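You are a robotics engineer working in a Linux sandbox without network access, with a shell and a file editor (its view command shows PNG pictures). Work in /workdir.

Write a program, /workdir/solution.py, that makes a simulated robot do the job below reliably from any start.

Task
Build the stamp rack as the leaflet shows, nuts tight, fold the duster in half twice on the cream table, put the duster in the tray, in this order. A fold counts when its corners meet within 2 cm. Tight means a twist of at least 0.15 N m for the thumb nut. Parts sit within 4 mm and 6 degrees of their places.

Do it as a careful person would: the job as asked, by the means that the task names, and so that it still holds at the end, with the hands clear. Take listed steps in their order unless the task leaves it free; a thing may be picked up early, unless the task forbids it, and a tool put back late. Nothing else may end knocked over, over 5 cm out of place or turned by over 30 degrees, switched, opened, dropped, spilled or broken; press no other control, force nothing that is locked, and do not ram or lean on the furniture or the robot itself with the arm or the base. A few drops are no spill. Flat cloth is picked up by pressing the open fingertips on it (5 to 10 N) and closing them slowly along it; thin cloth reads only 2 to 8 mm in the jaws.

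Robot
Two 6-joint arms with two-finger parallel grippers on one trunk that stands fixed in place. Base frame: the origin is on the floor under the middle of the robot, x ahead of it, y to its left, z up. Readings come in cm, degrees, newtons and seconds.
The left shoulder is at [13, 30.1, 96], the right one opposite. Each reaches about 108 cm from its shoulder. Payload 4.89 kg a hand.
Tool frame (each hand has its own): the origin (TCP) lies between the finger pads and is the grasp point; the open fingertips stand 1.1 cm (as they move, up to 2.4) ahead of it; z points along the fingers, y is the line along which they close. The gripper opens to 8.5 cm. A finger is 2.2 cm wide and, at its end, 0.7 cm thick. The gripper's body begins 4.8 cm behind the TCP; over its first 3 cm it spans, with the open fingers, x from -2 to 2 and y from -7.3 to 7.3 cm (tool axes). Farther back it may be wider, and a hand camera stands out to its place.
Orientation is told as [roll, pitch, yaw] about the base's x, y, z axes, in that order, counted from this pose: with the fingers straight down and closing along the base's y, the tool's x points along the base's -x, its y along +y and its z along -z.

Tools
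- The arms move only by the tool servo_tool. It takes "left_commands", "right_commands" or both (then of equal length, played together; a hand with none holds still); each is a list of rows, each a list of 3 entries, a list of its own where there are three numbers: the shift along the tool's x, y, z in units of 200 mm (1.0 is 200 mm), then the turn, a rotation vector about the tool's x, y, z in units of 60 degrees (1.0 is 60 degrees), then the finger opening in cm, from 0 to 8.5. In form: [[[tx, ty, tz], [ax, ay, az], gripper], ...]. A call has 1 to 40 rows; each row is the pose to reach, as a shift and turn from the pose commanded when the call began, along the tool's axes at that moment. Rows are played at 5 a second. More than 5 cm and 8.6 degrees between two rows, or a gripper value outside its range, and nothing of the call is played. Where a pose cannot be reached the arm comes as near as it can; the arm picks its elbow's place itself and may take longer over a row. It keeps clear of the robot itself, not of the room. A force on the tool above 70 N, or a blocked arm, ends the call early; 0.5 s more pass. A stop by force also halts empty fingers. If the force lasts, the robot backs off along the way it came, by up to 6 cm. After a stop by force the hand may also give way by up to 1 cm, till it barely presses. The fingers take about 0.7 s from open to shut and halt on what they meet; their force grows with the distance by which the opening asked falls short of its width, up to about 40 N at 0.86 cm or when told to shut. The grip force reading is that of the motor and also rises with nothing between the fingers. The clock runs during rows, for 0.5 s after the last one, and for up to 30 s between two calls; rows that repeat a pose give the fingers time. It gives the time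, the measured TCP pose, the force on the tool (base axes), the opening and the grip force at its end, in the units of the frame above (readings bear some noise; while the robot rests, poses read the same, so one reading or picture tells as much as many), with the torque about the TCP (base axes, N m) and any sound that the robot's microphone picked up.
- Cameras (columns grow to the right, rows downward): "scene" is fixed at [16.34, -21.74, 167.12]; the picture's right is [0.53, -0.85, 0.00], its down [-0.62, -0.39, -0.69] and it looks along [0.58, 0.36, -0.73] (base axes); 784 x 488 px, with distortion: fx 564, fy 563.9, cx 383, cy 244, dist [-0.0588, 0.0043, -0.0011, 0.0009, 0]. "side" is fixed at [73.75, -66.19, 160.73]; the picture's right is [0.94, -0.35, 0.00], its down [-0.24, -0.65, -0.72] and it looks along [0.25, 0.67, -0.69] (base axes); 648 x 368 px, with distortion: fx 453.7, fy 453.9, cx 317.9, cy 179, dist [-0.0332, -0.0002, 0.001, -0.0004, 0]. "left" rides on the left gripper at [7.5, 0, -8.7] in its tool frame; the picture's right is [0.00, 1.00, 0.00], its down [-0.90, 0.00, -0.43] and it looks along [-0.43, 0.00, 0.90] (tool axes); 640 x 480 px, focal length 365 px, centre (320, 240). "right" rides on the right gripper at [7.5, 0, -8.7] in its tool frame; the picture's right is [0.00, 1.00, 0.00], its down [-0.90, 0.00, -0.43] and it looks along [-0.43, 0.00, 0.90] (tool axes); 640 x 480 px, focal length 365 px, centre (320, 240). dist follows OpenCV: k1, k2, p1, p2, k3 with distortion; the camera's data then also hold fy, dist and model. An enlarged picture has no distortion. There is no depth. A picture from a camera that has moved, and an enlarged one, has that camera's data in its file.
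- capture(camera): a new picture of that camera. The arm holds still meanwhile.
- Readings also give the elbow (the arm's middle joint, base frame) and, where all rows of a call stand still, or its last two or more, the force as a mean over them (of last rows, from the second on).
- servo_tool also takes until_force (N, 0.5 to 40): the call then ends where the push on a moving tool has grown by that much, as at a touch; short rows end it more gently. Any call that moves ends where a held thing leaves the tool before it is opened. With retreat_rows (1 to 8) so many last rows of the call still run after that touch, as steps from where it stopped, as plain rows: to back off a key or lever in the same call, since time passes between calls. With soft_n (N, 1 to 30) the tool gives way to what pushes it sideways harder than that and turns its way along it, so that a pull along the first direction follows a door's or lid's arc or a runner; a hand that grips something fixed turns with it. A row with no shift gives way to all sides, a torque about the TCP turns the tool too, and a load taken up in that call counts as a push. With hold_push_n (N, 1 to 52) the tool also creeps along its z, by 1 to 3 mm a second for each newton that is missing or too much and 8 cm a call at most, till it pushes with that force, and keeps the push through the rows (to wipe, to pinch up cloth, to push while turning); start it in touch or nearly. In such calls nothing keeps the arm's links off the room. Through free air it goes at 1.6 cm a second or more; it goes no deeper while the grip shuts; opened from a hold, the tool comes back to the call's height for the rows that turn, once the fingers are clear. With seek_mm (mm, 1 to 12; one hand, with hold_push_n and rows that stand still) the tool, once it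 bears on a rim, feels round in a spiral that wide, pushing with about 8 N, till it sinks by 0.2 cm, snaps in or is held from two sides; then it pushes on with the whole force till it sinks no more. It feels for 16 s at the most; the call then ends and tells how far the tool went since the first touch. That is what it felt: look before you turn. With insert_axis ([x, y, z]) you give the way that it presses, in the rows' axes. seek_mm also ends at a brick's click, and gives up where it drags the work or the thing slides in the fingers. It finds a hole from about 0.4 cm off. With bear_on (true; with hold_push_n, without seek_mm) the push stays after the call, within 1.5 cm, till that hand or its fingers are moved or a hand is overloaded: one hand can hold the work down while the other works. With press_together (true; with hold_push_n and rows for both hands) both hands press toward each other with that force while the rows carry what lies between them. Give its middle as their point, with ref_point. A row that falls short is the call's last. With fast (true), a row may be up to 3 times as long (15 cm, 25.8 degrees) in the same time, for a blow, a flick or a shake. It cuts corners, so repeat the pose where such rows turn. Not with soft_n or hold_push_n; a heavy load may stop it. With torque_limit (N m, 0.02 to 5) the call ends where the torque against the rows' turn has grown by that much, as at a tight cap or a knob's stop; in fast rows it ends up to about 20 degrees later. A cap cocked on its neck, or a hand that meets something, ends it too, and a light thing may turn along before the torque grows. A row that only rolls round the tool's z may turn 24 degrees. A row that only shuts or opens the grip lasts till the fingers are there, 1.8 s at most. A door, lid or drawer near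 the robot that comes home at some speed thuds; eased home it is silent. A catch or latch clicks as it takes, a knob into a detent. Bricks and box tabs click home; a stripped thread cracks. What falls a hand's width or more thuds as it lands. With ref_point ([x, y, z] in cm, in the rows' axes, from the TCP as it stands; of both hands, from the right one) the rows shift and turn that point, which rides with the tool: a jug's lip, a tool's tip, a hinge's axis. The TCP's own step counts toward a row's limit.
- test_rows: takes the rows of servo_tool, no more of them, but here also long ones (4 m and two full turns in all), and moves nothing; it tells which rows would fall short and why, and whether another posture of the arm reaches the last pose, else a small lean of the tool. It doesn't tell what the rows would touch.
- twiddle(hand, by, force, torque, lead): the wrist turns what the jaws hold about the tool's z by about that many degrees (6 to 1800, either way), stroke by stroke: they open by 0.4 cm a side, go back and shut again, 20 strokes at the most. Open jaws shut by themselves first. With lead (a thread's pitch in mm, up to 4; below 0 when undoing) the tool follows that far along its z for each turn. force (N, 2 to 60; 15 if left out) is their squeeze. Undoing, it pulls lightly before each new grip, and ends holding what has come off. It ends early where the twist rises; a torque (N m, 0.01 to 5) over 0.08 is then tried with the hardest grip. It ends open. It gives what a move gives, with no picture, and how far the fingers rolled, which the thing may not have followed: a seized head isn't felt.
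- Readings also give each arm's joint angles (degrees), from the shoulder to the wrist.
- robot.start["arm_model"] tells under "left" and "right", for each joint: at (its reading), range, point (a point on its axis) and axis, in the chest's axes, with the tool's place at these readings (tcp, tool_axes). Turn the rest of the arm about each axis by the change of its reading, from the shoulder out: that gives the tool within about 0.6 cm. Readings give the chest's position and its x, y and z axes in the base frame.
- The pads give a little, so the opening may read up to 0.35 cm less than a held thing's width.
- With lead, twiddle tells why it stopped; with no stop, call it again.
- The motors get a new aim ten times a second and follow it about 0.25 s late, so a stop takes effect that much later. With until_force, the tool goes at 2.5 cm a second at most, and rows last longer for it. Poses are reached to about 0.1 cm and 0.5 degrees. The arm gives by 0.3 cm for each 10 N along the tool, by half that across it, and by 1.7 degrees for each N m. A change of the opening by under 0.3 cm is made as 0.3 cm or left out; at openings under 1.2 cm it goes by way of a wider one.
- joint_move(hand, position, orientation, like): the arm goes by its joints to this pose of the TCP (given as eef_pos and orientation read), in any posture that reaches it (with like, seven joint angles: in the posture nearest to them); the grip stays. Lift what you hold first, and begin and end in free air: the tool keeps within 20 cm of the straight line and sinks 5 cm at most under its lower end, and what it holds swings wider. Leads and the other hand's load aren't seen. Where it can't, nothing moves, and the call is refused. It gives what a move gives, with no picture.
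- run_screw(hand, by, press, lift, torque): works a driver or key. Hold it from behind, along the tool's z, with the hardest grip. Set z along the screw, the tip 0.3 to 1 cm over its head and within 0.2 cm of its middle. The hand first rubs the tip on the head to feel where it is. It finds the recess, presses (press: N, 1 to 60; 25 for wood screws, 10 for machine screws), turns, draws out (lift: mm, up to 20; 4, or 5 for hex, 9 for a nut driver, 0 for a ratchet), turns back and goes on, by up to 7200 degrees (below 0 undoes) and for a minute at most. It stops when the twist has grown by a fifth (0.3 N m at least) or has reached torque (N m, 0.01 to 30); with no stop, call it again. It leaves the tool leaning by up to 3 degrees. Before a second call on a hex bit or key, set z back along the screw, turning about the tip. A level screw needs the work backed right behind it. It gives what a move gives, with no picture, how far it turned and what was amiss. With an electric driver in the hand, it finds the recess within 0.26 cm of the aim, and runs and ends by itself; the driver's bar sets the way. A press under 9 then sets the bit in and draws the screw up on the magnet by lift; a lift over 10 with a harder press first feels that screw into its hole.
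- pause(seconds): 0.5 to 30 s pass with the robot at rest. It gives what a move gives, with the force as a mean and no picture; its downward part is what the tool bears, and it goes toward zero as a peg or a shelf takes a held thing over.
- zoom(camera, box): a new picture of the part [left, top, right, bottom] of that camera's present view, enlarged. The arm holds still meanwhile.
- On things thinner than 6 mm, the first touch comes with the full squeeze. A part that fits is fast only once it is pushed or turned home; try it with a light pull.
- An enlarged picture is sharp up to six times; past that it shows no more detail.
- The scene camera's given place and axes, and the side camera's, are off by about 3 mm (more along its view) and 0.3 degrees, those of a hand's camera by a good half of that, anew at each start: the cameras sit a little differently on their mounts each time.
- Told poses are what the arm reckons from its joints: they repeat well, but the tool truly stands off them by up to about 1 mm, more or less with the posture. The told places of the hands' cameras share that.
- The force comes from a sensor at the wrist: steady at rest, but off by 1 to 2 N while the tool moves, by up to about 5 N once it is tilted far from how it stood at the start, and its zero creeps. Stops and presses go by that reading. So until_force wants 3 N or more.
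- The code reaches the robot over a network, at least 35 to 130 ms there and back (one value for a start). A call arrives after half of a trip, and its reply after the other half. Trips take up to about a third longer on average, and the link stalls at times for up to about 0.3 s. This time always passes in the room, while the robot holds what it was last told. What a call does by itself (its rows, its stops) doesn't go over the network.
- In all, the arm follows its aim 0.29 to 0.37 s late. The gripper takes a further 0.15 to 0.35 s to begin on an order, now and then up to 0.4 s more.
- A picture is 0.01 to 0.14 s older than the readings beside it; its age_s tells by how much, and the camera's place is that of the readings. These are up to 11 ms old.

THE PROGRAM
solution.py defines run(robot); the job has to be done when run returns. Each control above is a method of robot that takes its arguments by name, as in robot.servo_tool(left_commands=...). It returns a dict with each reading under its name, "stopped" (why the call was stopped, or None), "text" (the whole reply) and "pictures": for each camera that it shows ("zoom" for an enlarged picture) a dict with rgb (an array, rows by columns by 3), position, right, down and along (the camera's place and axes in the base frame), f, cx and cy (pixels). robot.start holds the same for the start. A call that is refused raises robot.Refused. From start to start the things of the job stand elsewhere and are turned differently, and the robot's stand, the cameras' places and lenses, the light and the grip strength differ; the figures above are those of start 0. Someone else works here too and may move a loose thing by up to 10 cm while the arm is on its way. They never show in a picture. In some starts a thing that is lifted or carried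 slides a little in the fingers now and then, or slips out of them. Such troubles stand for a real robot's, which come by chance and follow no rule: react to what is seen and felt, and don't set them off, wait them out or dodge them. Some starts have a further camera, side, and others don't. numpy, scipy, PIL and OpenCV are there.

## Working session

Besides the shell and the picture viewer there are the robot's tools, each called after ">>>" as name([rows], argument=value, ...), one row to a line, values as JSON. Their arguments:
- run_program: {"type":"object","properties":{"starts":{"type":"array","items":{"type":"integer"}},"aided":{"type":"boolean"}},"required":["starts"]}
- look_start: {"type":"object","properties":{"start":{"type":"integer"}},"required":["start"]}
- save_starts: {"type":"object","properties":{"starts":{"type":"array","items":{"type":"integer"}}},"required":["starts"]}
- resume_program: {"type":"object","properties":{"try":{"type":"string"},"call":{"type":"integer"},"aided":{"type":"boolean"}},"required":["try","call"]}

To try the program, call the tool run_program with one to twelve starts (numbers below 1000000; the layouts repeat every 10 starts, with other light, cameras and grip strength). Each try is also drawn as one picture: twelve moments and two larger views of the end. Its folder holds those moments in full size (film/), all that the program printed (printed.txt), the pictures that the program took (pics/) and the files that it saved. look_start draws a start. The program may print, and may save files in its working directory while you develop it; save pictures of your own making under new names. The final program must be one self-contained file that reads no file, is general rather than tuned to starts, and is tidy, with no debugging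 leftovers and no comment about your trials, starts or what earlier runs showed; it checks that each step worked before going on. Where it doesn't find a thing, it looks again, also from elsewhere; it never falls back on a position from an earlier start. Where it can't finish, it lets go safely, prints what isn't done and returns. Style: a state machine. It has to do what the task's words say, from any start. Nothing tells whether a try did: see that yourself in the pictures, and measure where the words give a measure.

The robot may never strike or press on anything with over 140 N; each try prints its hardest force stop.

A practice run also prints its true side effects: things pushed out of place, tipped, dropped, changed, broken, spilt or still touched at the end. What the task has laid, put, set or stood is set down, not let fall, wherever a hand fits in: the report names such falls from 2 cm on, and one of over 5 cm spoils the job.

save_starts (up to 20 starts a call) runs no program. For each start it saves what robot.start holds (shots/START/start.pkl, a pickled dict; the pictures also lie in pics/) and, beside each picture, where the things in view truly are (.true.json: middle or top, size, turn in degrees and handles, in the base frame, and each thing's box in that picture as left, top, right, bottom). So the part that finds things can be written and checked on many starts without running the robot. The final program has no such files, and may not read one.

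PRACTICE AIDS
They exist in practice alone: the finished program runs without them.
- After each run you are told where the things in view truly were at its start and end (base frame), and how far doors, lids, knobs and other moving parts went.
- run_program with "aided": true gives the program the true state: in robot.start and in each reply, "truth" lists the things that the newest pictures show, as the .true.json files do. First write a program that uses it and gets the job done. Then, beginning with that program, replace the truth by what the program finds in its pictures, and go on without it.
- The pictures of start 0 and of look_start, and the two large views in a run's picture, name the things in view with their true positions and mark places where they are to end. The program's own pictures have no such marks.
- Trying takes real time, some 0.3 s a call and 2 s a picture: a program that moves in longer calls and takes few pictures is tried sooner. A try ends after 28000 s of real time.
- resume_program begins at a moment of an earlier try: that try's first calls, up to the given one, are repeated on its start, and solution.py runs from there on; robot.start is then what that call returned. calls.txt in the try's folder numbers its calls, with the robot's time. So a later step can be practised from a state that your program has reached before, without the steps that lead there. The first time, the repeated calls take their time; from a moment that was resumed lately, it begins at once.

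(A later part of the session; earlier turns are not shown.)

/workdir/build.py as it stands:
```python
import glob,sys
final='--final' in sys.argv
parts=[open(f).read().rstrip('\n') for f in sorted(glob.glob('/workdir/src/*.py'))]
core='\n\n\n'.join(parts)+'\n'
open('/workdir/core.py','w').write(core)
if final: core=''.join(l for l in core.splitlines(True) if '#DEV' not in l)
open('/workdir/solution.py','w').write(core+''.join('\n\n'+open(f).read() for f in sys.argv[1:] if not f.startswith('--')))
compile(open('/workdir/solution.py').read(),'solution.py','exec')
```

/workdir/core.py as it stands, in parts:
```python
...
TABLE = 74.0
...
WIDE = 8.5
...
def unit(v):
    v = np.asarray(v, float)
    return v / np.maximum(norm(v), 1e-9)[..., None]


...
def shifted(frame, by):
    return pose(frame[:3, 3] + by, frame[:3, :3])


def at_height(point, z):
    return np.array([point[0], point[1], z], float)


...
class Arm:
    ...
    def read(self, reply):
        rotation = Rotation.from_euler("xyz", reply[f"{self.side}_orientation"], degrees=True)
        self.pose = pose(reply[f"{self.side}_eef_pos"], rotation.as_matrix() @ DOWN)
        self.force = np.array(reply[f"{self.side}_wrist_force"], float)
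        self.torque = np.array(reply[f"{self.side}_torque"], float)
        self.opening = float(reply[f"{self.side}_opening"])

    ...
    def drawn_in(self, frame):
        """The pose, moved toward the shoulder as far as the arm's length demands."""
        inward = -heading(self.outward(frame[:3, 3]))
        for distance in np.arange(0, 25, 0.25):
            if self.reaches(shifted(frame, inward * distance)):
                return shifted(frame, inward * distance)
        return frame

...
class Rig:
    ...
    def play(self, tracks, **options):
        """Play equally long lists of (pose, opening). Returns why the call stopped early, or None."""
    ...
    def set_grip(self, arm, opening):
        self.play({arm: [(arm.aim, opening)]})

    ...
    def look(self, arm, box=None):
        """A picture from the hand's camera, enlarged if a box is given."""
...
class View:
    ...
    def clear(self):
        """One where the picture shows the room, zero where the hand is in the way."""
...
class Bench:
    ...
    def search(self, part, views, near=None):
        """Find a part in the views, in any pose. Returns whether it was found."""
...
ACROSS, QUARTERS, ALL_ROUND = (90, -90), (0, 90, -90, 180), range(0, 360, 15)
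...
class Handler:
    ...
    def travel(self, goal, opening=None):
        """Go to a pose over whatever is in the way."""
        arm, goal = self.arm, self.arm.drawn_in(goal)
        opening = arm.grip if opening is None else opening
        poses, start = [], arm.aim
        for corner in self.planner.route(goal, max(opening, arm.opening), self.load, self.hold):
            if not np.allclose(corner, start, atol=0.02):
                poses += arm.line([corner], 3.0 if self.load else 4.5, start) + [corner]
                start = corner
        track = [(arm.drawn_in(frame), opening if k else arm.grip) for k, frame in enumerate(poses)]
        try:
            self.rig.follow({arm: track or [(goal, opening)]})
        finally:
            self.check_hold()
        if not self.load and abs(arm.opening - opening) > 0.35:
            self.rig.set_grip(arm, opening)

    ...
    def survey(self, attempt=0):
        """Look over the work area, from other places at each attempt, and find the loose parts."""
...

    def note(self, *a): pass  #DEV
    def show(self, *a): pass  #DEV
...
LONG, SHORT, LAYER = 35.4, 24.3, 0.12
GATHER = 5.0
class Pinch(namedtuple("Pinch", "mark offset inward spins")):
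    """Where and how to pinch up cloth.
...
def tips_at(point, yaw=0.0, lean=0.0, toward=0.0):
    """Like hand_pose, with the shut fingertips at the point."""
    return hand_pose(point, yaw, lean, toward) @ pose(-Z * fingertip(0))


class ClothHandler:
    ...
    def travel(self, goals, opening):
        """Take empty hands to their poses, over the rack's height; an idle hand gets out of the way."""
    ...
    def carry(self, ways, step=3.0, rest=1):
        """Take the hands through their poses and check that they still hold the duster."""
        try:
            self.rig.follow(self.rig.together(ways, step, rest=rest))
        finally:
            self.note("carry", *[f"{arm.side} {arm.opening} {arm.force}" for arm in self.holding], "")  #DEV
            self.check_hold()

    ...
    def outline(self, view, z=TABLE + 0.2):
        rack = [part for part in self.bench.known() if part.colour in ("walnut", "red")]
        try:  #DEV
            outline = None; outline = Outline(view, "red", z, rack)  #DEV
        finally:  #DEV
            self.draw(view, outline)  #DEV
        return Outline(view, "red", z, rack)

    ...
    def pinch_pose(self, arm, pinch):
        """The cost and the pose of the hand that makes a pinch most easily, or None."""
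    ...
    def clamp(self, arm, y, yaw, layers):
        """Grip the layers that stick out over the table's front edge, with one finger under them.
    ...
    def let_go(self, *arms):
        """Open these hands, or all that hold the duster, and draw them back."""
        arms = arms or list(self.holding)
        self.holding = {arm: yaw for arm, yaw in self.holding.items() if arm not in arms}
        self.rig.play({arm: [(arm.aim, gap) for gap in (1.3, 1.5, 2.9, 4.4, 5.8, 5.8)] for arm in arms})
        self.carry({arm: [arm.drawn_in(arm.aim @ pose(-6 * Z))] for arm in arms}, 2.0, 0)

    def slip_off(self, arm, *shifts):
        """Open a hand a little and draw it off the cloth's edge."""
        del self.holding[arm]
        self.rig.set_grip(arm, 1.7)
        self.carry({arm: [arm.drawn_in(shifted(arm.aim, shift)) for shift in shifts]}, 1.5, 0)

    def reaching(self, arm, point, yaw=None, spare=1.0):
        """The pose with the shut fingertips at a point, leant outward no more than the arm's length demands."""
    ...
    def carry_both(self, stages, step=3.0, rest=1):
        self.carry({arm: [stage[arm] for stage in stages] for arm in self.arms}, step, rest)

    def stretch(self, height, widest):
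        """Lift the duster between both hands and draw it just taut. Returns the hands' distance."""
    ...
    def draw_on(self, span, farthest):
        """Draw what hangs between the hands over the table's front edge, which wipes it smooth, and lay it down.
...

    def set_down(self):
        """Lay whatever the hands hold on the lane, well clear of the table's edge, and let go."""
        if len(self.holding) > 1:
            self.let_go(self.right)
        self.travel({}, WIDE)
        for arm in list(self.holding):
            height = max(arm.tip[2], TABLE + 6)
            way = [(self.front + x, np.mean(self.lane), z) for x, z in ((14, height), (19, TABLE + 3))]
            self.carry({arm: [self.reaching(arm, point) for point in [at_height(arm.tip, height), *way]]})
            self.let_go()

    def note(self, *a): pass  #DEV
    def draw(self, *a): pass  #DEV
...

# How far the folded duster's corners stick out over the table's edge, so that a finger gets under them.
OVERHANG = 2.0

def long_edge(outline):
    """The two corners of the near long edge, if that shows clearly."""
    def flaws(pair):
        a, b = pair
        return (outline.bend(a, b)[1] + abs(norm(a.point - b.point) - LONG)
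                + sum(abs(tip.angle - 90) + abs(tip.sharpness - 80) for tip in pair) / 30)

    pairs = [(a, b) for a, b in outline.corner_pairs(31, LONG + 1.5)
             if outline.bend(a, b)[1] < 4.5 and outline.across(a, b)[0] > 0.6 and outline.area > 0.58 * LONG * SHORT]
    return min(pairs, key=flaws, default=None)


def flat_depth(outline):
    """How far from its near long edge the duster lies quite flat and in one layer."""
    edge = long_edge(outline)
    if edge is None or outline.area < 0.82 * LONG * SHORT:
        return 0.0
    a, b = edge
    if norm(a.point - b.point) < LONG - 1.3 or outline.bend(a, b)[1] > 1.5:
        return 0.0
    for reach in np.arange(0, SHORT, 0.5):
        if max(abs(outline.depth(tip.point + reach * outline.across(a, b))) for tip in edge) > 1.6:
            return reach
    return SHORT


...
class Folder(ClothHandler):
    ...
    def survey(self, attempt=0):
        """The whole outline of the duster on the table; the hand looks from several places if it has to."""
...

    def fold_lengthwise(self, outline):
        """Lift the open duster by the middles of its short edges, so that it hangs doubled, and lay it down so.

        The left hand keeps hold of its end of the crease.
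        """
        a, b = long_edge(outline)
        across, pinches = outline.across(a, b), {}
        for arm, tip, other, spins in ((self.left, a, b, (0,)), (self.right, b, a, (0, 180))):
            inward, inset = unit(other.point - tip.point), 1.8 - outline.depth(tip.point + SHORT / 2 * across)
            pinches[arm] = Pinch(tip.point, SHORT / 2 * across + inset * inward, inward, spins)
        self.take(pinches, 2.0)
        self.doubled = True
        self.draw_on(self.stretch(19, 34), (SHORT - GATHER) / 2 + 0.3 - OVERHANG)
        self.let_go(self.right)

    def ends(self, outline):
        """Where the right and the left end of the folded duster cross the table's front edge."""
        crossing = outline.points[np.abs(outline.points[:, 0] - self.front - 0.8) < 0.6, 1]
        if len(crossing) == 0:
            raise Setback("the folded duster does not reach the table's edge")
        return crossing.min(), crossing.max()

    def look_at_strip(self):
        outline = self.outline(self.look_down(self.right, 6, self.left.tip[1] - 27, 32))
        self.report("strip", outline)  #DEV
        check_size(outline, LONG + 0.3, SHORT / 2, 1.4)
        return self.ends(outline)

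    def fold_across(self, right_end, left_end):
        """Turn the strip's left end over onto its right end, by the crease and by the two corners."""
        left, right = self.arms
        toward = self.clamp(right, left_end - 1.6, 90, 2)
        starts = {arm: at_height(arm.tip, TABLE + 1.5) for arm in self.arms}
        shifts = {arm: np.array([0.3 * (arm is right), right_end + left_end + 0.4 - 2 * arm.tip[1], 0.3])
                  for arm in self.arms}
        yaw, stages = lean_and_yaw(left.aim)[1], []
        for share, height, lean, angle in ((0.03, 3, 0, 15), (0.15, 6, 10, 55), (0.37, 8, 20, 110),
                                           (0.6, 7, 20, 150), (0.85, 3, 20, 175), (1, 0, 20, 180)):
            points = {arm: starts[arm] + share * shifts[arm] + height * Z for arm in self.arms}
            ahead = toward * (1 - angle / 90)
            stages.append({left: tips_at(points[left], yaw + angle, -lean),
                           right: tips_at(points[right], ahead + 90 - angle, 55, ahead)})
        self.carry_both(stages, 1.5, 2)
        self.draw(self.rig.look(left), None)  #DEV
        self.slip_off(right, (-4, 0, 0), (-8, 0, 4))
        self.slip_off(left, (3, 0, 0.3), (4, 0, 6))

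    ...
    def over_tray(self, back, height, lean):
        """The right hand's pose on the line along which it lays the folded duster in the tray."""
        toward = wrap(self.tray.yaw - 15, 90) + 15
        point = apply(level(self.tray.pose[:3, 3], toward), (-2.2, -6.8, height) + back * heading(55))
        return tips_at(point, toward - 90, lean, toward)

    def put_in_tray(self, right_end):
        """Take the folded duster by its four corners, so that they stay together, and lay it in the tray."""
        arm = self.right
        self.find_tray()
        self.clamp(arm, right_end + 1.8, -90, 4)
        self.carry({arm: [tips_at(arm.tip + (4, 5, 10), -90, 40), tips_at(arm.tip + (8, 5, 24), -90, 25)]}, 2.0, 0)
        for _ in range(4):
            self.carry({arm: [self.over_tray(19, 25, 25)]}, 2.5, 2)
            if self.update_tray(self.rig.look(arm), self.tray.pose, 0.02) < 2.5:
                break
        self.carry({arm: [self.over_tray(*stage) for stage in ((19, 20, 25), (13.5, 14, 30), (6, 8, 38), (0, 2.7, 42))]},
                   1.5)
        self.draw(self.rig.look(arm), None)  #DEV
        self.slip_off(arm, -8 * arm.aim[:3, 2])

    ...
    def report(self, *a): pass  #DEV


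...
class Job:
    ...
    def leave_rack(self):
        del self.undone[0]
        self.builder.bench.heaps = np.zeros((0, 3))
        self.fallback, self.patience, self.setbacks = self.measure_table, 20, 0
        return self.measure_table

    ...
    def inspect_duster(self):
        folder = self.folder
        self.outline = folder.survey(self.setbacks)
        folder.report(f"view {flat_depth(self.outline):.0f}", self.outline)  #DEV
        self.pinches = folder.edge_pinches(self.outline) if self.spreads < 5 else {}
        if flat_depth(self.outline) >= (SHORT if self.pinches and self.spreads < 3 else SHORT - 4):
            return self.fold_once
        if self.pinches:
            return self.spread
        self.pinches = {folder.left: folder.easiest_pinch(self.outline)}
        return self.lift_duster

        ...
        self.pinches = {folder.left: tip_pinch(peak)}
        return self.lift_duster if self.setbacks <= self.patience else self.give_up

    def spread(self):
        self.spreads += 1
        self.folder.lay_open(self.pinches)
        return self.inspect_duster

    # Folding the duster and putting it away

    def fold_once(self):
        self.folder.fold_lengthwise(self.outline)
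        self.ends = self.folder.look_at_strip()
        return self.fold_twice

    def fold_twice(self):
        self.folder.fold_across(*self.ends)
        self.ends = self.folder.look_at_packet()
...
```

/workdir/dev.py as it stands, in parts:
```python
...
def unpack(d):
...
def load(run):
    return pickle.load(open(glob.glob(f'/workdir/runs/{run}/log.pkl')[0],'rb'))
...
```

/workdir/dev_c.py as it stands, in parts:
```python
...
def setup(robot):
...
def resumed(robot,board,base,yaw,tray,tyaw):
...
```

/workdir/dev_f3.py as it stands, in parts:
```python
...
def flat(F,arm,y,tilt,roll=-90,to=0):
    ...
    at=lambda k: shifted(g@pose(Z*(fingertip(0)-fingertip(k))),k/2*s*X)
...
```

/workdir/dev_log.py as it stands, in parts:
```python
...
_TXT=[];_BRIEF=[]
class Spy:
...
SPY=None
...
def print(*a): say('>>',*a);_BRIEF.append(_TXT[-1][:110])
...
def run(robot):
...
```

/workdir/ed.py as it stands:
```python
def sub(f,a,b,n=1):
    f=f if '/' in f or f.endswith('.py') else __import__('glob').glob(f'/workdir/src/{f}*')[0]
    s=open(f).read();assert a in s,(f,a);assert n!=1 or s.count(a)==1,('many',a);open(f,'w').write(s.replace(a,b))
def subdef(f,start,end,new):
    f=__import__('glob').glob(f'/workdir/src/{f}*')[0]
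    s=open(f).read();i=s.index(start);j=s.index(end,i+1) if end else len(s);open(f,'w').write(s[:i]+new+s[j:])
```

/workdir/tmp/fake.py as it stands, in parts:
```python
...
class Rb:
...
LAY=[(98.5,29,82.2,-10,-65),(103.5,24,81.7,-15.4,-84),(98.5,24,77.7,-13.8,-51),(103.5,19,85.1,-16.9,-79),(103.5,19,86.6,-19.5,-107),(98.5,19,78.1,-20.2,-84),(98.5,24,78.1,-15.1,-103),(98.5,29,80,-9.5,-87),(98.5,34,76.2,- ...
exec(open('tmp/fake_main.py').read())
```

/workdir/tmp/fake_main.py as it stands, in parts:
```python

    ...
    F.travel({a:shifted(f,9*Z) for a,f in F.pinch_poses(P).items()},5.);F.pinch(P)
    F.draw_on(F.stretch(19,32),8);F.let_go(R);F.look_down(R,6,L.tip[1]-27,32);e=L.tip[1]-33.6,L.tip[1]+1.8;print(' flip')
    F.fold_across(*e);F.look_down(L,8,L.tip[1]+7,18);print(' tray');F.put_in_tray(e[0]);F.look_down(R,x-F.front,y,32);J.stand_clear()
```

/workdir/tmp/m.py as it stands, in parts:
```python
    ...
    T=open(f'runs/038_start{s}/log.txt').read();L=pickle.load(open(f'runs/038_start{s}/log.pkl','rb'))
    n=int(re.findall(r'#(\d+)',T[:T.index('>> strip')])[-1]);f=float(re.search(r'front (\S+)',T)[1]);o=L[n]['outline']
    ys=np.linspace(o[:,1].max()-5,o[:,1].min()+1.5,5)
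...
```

View /workdir/tmp/a.png

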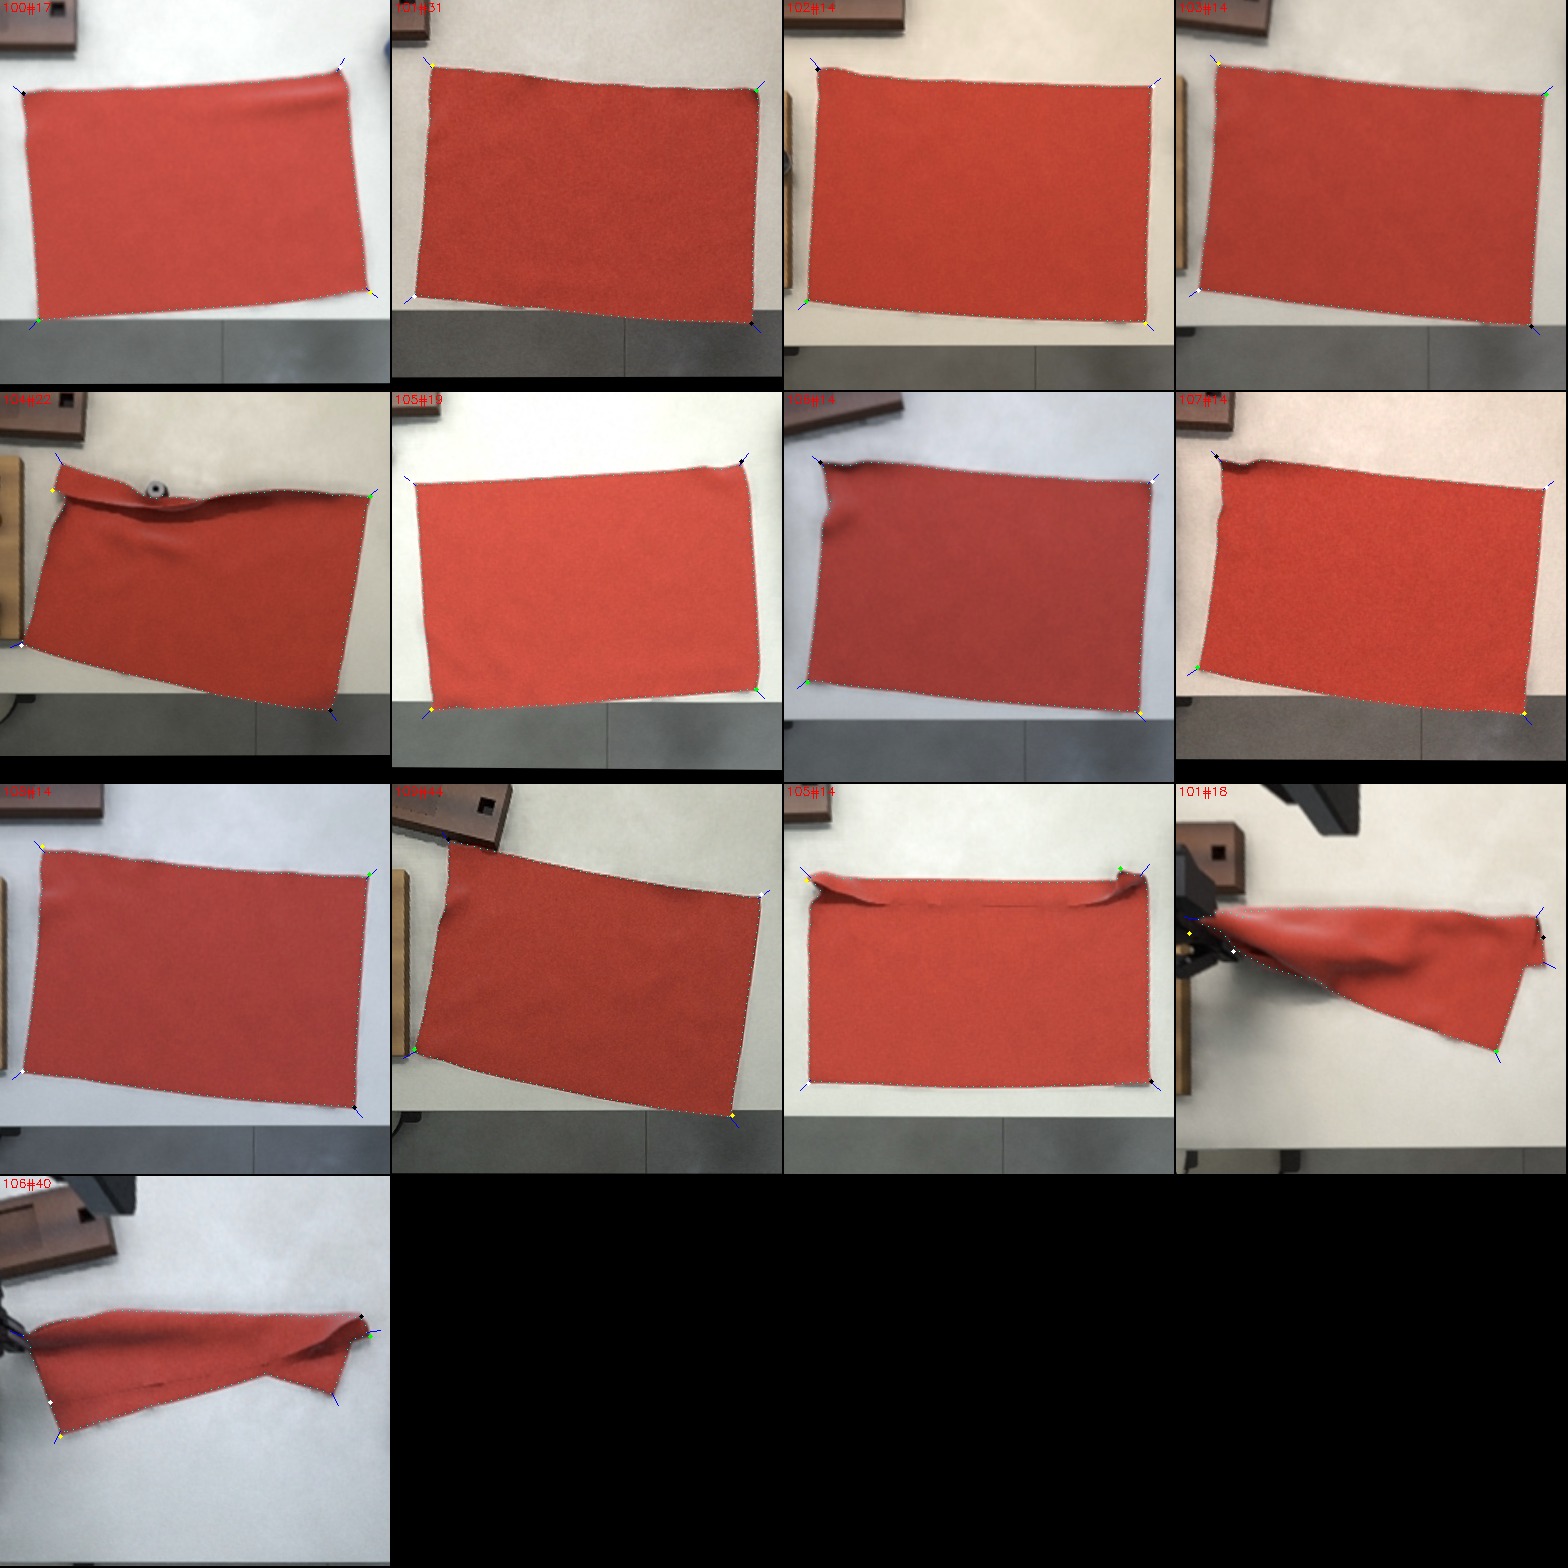

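```bash
cd /workdir && export PYTHONPATH=$PYTHONPATH:/workdir && cat > tmp/e.py <<'EOF'
from ed import *
subdef('80','    def set_down(','    def note(','''    def set_down(self):
        """Lift whatever the hands hold, lay it on the lane well clear of the table's edge, and let go."""
        if len(self.holding) > 1:
            self.let_go(self.right)
        self.travel({}, WIDE)
        for arm in list(self.holding):
            way = [(self.front + x, np.mean(self.lane), TABLE + z) for x, z in ((14, 44), (16, 20), (24, 3))]
            raised = at_height(arm.tip, max(arm.tip[2], TABLE + 12))
            self.carry({arm: [self.reaching(arm, point) for point in [raised, *way]]})
            self.let_go()

''')
subdef('85','# How far the folded','def long_edge','''# How far the folded duster's corners stick out over the table's edge, at its left and at its right end: enough for a
# finger to get under them, too little for them to droop.
OVERHANG = 1.7, 1.3


''')
sub('85','''        self.draw_on(self.stretch(19, 34), (SHORT - GATHER) / 2 + 0.3 - OVERHANG)
        self.let_go(self.right)
''','''        self.draw_on(self.stretch(19, 34), SHORT / 2 - 1.85 - OVERHANG[0])
        self.carry({self.right: [shifted(self.right.aim, (OVERHANG[0] - OVERHANG[1] + 0.4) * X)]})
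        self.let_go(self.right)
''')
sub('85','''    def fold_lengthwise(''','''    def smooth_corners(self, outline):
        """Wipe the two corners that were pinched from within outward, and press them flat."""
        a, b = long_edge(outline)
        across, presses = outline.across(a, b), {}
        for arm, tip, other in ((self.left, a, b), (self.right, b, a)):
            inward = unit(unit(other.point - tip.point) - across)
            option = self.pinch_pose(arm, Pinch(tip.point + SHORT * across, 3.7 * inward, inward, ACROSS))
            if option:
                presses[arm] = option[1], inward
        if not presses:
            return

        def way(*stages):
            return {arm: [shifted(frame, back * inward + height * Z) for back, height in stages]
                    for arm, (frame, inward) in presses.items()}

        self.travel({arm: frames[0] for arm, frames in way((4, 5)).items()}, GATHER)
        self.carry(way((4, 0.5), (0, 0.35)), 1.0)
        self.rig.play({arm: [(arm.aim, GATHER)] * 12 for arm in presses}, hold_push_n=8)
        self.note("pressed", *[f"{arm.side} {arm.force} {arm.position}" for arm in presses])  #DEV
        self.carry(way((0, 5)))

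    def fold_lengthwise(''')
subdef('85','    def ends(','    def look_at_strip','''    def ends(self, outline):
        """The near right and the near left corner of the folded duster."""
        near = outline.points[outline.points[:, 0] < outline.points[:, 0].min() + 3.5]
        ends = [near[np.abs(near[:, 1] - y) < 3] for y in (near[:, 1].min(), near[:, 1].max())]
        return ends[0].min(0), np.where(Y, ends[1].max(0), ends[1].min(0))

''')
sub('85','self.clamp(right, left_end - 1.6, 90, 2)','self.clamp(right, left_end[1] - 1.6, 90, 2)')
sub('85','''        shifts = {arm: np.array([0.3 * (arm is right), right_end + left_end + 0.4 - 2 * arm.tip[1], 0.3])
                  for arm in self.arms}
''','''        shifts = {arm: right_end - left_end + (0.5 * (arm is right), 2 * (left_end[1] - arm.tip[1]) + 0.4, 0.3)
                  for arm in self.arms}
''')
sub('85','''        self.carry_both(stages, 1.5, 2)
''','''        self.carry_both(stages[:-1], 1.5, 1)
        self.draw(self.rig.look(left), None)  #DEV
        self.carry_both(stages[-1:], 1.5, 2)
''')
sub('85','right_end + 1.8, -90, 4','right_end[1] + 1.8, -90, 4')
sub('85','(-2.2, -6.8, height)','(0.0, -6.4, height)')
sub('80','''    def slip_off(self, arm, *shifts):''','''    def slip_off(self, arm, opening, *shifts):''')
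sub('80','self.rig.set_grip(arm, 1.7)','self.rig.set_grip(arm, opening)')
sub('85','self.slip_off(right, (','self.slip_off(right, 1.7, (')
sub('85','self.slip_off(left, (','self.slip_off(left, 2.0, (')
sub('85','self.slip_off(arm, -8','self.slip_off(arm, 3.0, -8')
sub('85','''        check_size(outline, LONG + 0.3, SHORT / 2, 1.4)
''','''        self.note("ends", np.array(self.ends(outline))[:, 0] - self.front)  #DEV
        check_size(outline, LONG + 0.3, SHORT / 2, 1.8)
''')
sub('85','outline.area < 0.82 * LONG * SHORT','outline.area < 0.9 * LONG * SHORT')
sub('90','''            return self.fold_once
''','''            return self.smooth
''')
sub('90','''    # Folding the duster and putting it away
''','''    def smooth(self):
        self.folder.smooth_corners(self.outline)
        self.outline = self.folder.survey()
        self.folder.report(f"smoothed {flat_depth(self.outline):.0f}", self.outline)  #DEV
        return self.fold_once if flat_depth(self.outline) >= SHORT - 4 else self.inspect_duster

    # Folding the duster and putting it away
''')
EOF
python3 tmp/e.py && cat > dev_g.py <<'EOF'
_cs=check_size
def check_size(*a):
    try: _cs(*a)
    except Setback as e: print('WOULD FAIL',str(e)[-18:])
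def main(robot):
    SPY.wall=1150
    J=setup(robot);J.leave_rack();J.patience=5;J.run(J.measure_table)
EOF
sed -i 's/e=L.tip\[1\]-33.6,L.tip\[1\]+1.8/e=L.tip-33.6*Y,L.tip+1.8*Y/' tmp/fake_main.py; sed -i 's/J.stand_clear()/J.stand_clear();F.holding={L:-90};F.set_down();F.holding={R:90};F.set_down()/' tmp/fake_main.py; python3 build.py dev_log.py dev_c.py dev_g.py && python3 tmp/fake.py 2>&1 | uniq -c | grep -v 'flip\|tray' | head -40; cat > tmp/t.py <<'EOF'
exec(open('tmp/fake.py').read().replace("exec(open('tmp/fake_main.py').read())",""))
import re
for k,(tx,ty,x,y,a) in enumerate(LAY):
    T=open(f'runs/038_start10{k}/log.txt').read();L=load(f'038_start10{k}');st=re.search(r'STATE (\[.*?\]) (\[.*?\]) (\S+)',T)
    J=S.resumed(Rb(),eval(st[1])[:2],eval(st[2])[:2],float(st[3]),(x,y),a);F=J.folder;S.SPY=S.Spy(F.rig.robot)
    n=int(re.findall(r'#(\d+)',T[:T.index('== fold_once')])[-1]);o=F.outline(unpack(L[n]['views'][0]));S._TXT.clear();F.smooth_corners(o);print(k,S.flat_depth(o),[l for l in S._TXT if 'press' in l])
    n=int(re.findall(r'#(\d+)',T[:T.index('>> strip')])[-1]);o=F.outline(unpack(L[n]['views'][0]));print(F.ends(o))
EOF
python3 tmp/t.py
```

```text
      1 layout 0
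      1 layout 1
      1 layout 2
      1 layout 3
      1 layout 4
      3 unreach right [ 98.73 -13.63 101.17]
      1 layout 5
      1 layout 6
      1 layout 7
      1 layout 8
      1 unreach right [53.89 16.51 77.18]
      1 unreach right [52.55 16.51 77.18]
      1 unreach right [51.55 16.51 78.18]
      1 unreach right [50.55 16.51 79.18]
      1 unreach right [49.55 16.51 80.18]
      1 unreach right [48.55 16.51 81.18]
      1 unreach right [48.55 16.51 84.78]
      1 unreach right [48.55 16.51 88.39]
      1 unreach right [48.55 16.51 92.  ]
      1 layout 9
0 24.3 ['[0 0s] pressed left [0. 0. 0.] [80.55 41.3  76.65] right [0. 0. 0.] [83.5  11.46 76.76]']
(array([55.99,  8.9 , 74.2 ]), array([57.13, 45.31, 74.2 ]))
1 24.3 ['[0 0s] pressed left [0. 0. 0.] [86.41 33.98 76.78] right [0. 0. 0.] [84.07  3.66 76.65]']
(array([61.75,  2.71, 74.2 ]), array([60.98, 38.31, 74.2 ]))
2 24.3 ['[0 0s] pressed left [0. 0. 0.] [84.88 37.3  76.65] right [0. 0. 0.] [83.28  7.76 76.76]']
(array([56.13,  4.51, 74.2 ]), array([56.72, 40.53, 74.2 ]))
3 24.3 ['[0 0s] pressed left [0. 0. 0.] [88.99 31.49 76.76] right [0. 0. 0.] [85.54  1.9  76.65]']
(array([61.13, -0.36, 74.2 ]), array([61.16, 35.32, 74.2 ]))
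4 0.0 ['[0 0s] pressed right [0. 0. 0.] [83.49  1.62 76.65]']
(array([62.1 , -1.39, 74.2 ]), array([61.73, 35.08, 74.2 ]))
5 24.3 ['[0 0s] pressed left [0. 0. 0.] [79.56 28.63 76.65] right [0. 0. 0.] [81.34 -0.68 76.65]']
(array([56.27, -2.26, 74.2 ]), array([56.89, 33.22, 74.2 ]))
6 24.3 ['[0 0s] pressed left [0. 0. 0.] [84.1  35.35 76.78] right [0. 0. 0.] [81.31  5.44 76.65]']
(array([56.12,  3.2 , 74.2 ]), array([56.2 , 38.83, 74.2 ]))
7 24.3 ['[0 0s] pressed left [0. 0. 0.] [82.17 40.09 76.69] right [0. 0. 0.] [78.31  9.8  76.65]']
(array([57.13,  6.63, 74.2 ]), array([56.38, 42.16, 74.2 ]))
8 24.3 ['[0 0s] pressed left [0. 0. 0.] [85.43 46.43 76.78] right [0. 0. 0.] [82.52 16.66 76.76]']
(array([55.87, 13.47, 74.2 ]), array([56.13, 49.12, 74.2 ]))
9 24.0 ['[0 0s] pressed right [0. 0. 0.] [79.45  5.93 76.65]']
(array([56.24,  4.62, 74.2 ]), array([57.76, 40.15, 74.2 ]))
```

```bash
cd /workdir && export PYTHONPATH=$PYTHONPATH:/workdir && python3 -c "
from ed import *
sub('85','return tips_at(point, toward - 90, lean, toward)','return self.right.drawn_in(tips_at(point, toward - 90, lean, toward))')
" && python3 build.py dev_log.py dev_c.py dev_g.py
```

```text
(no output)
```

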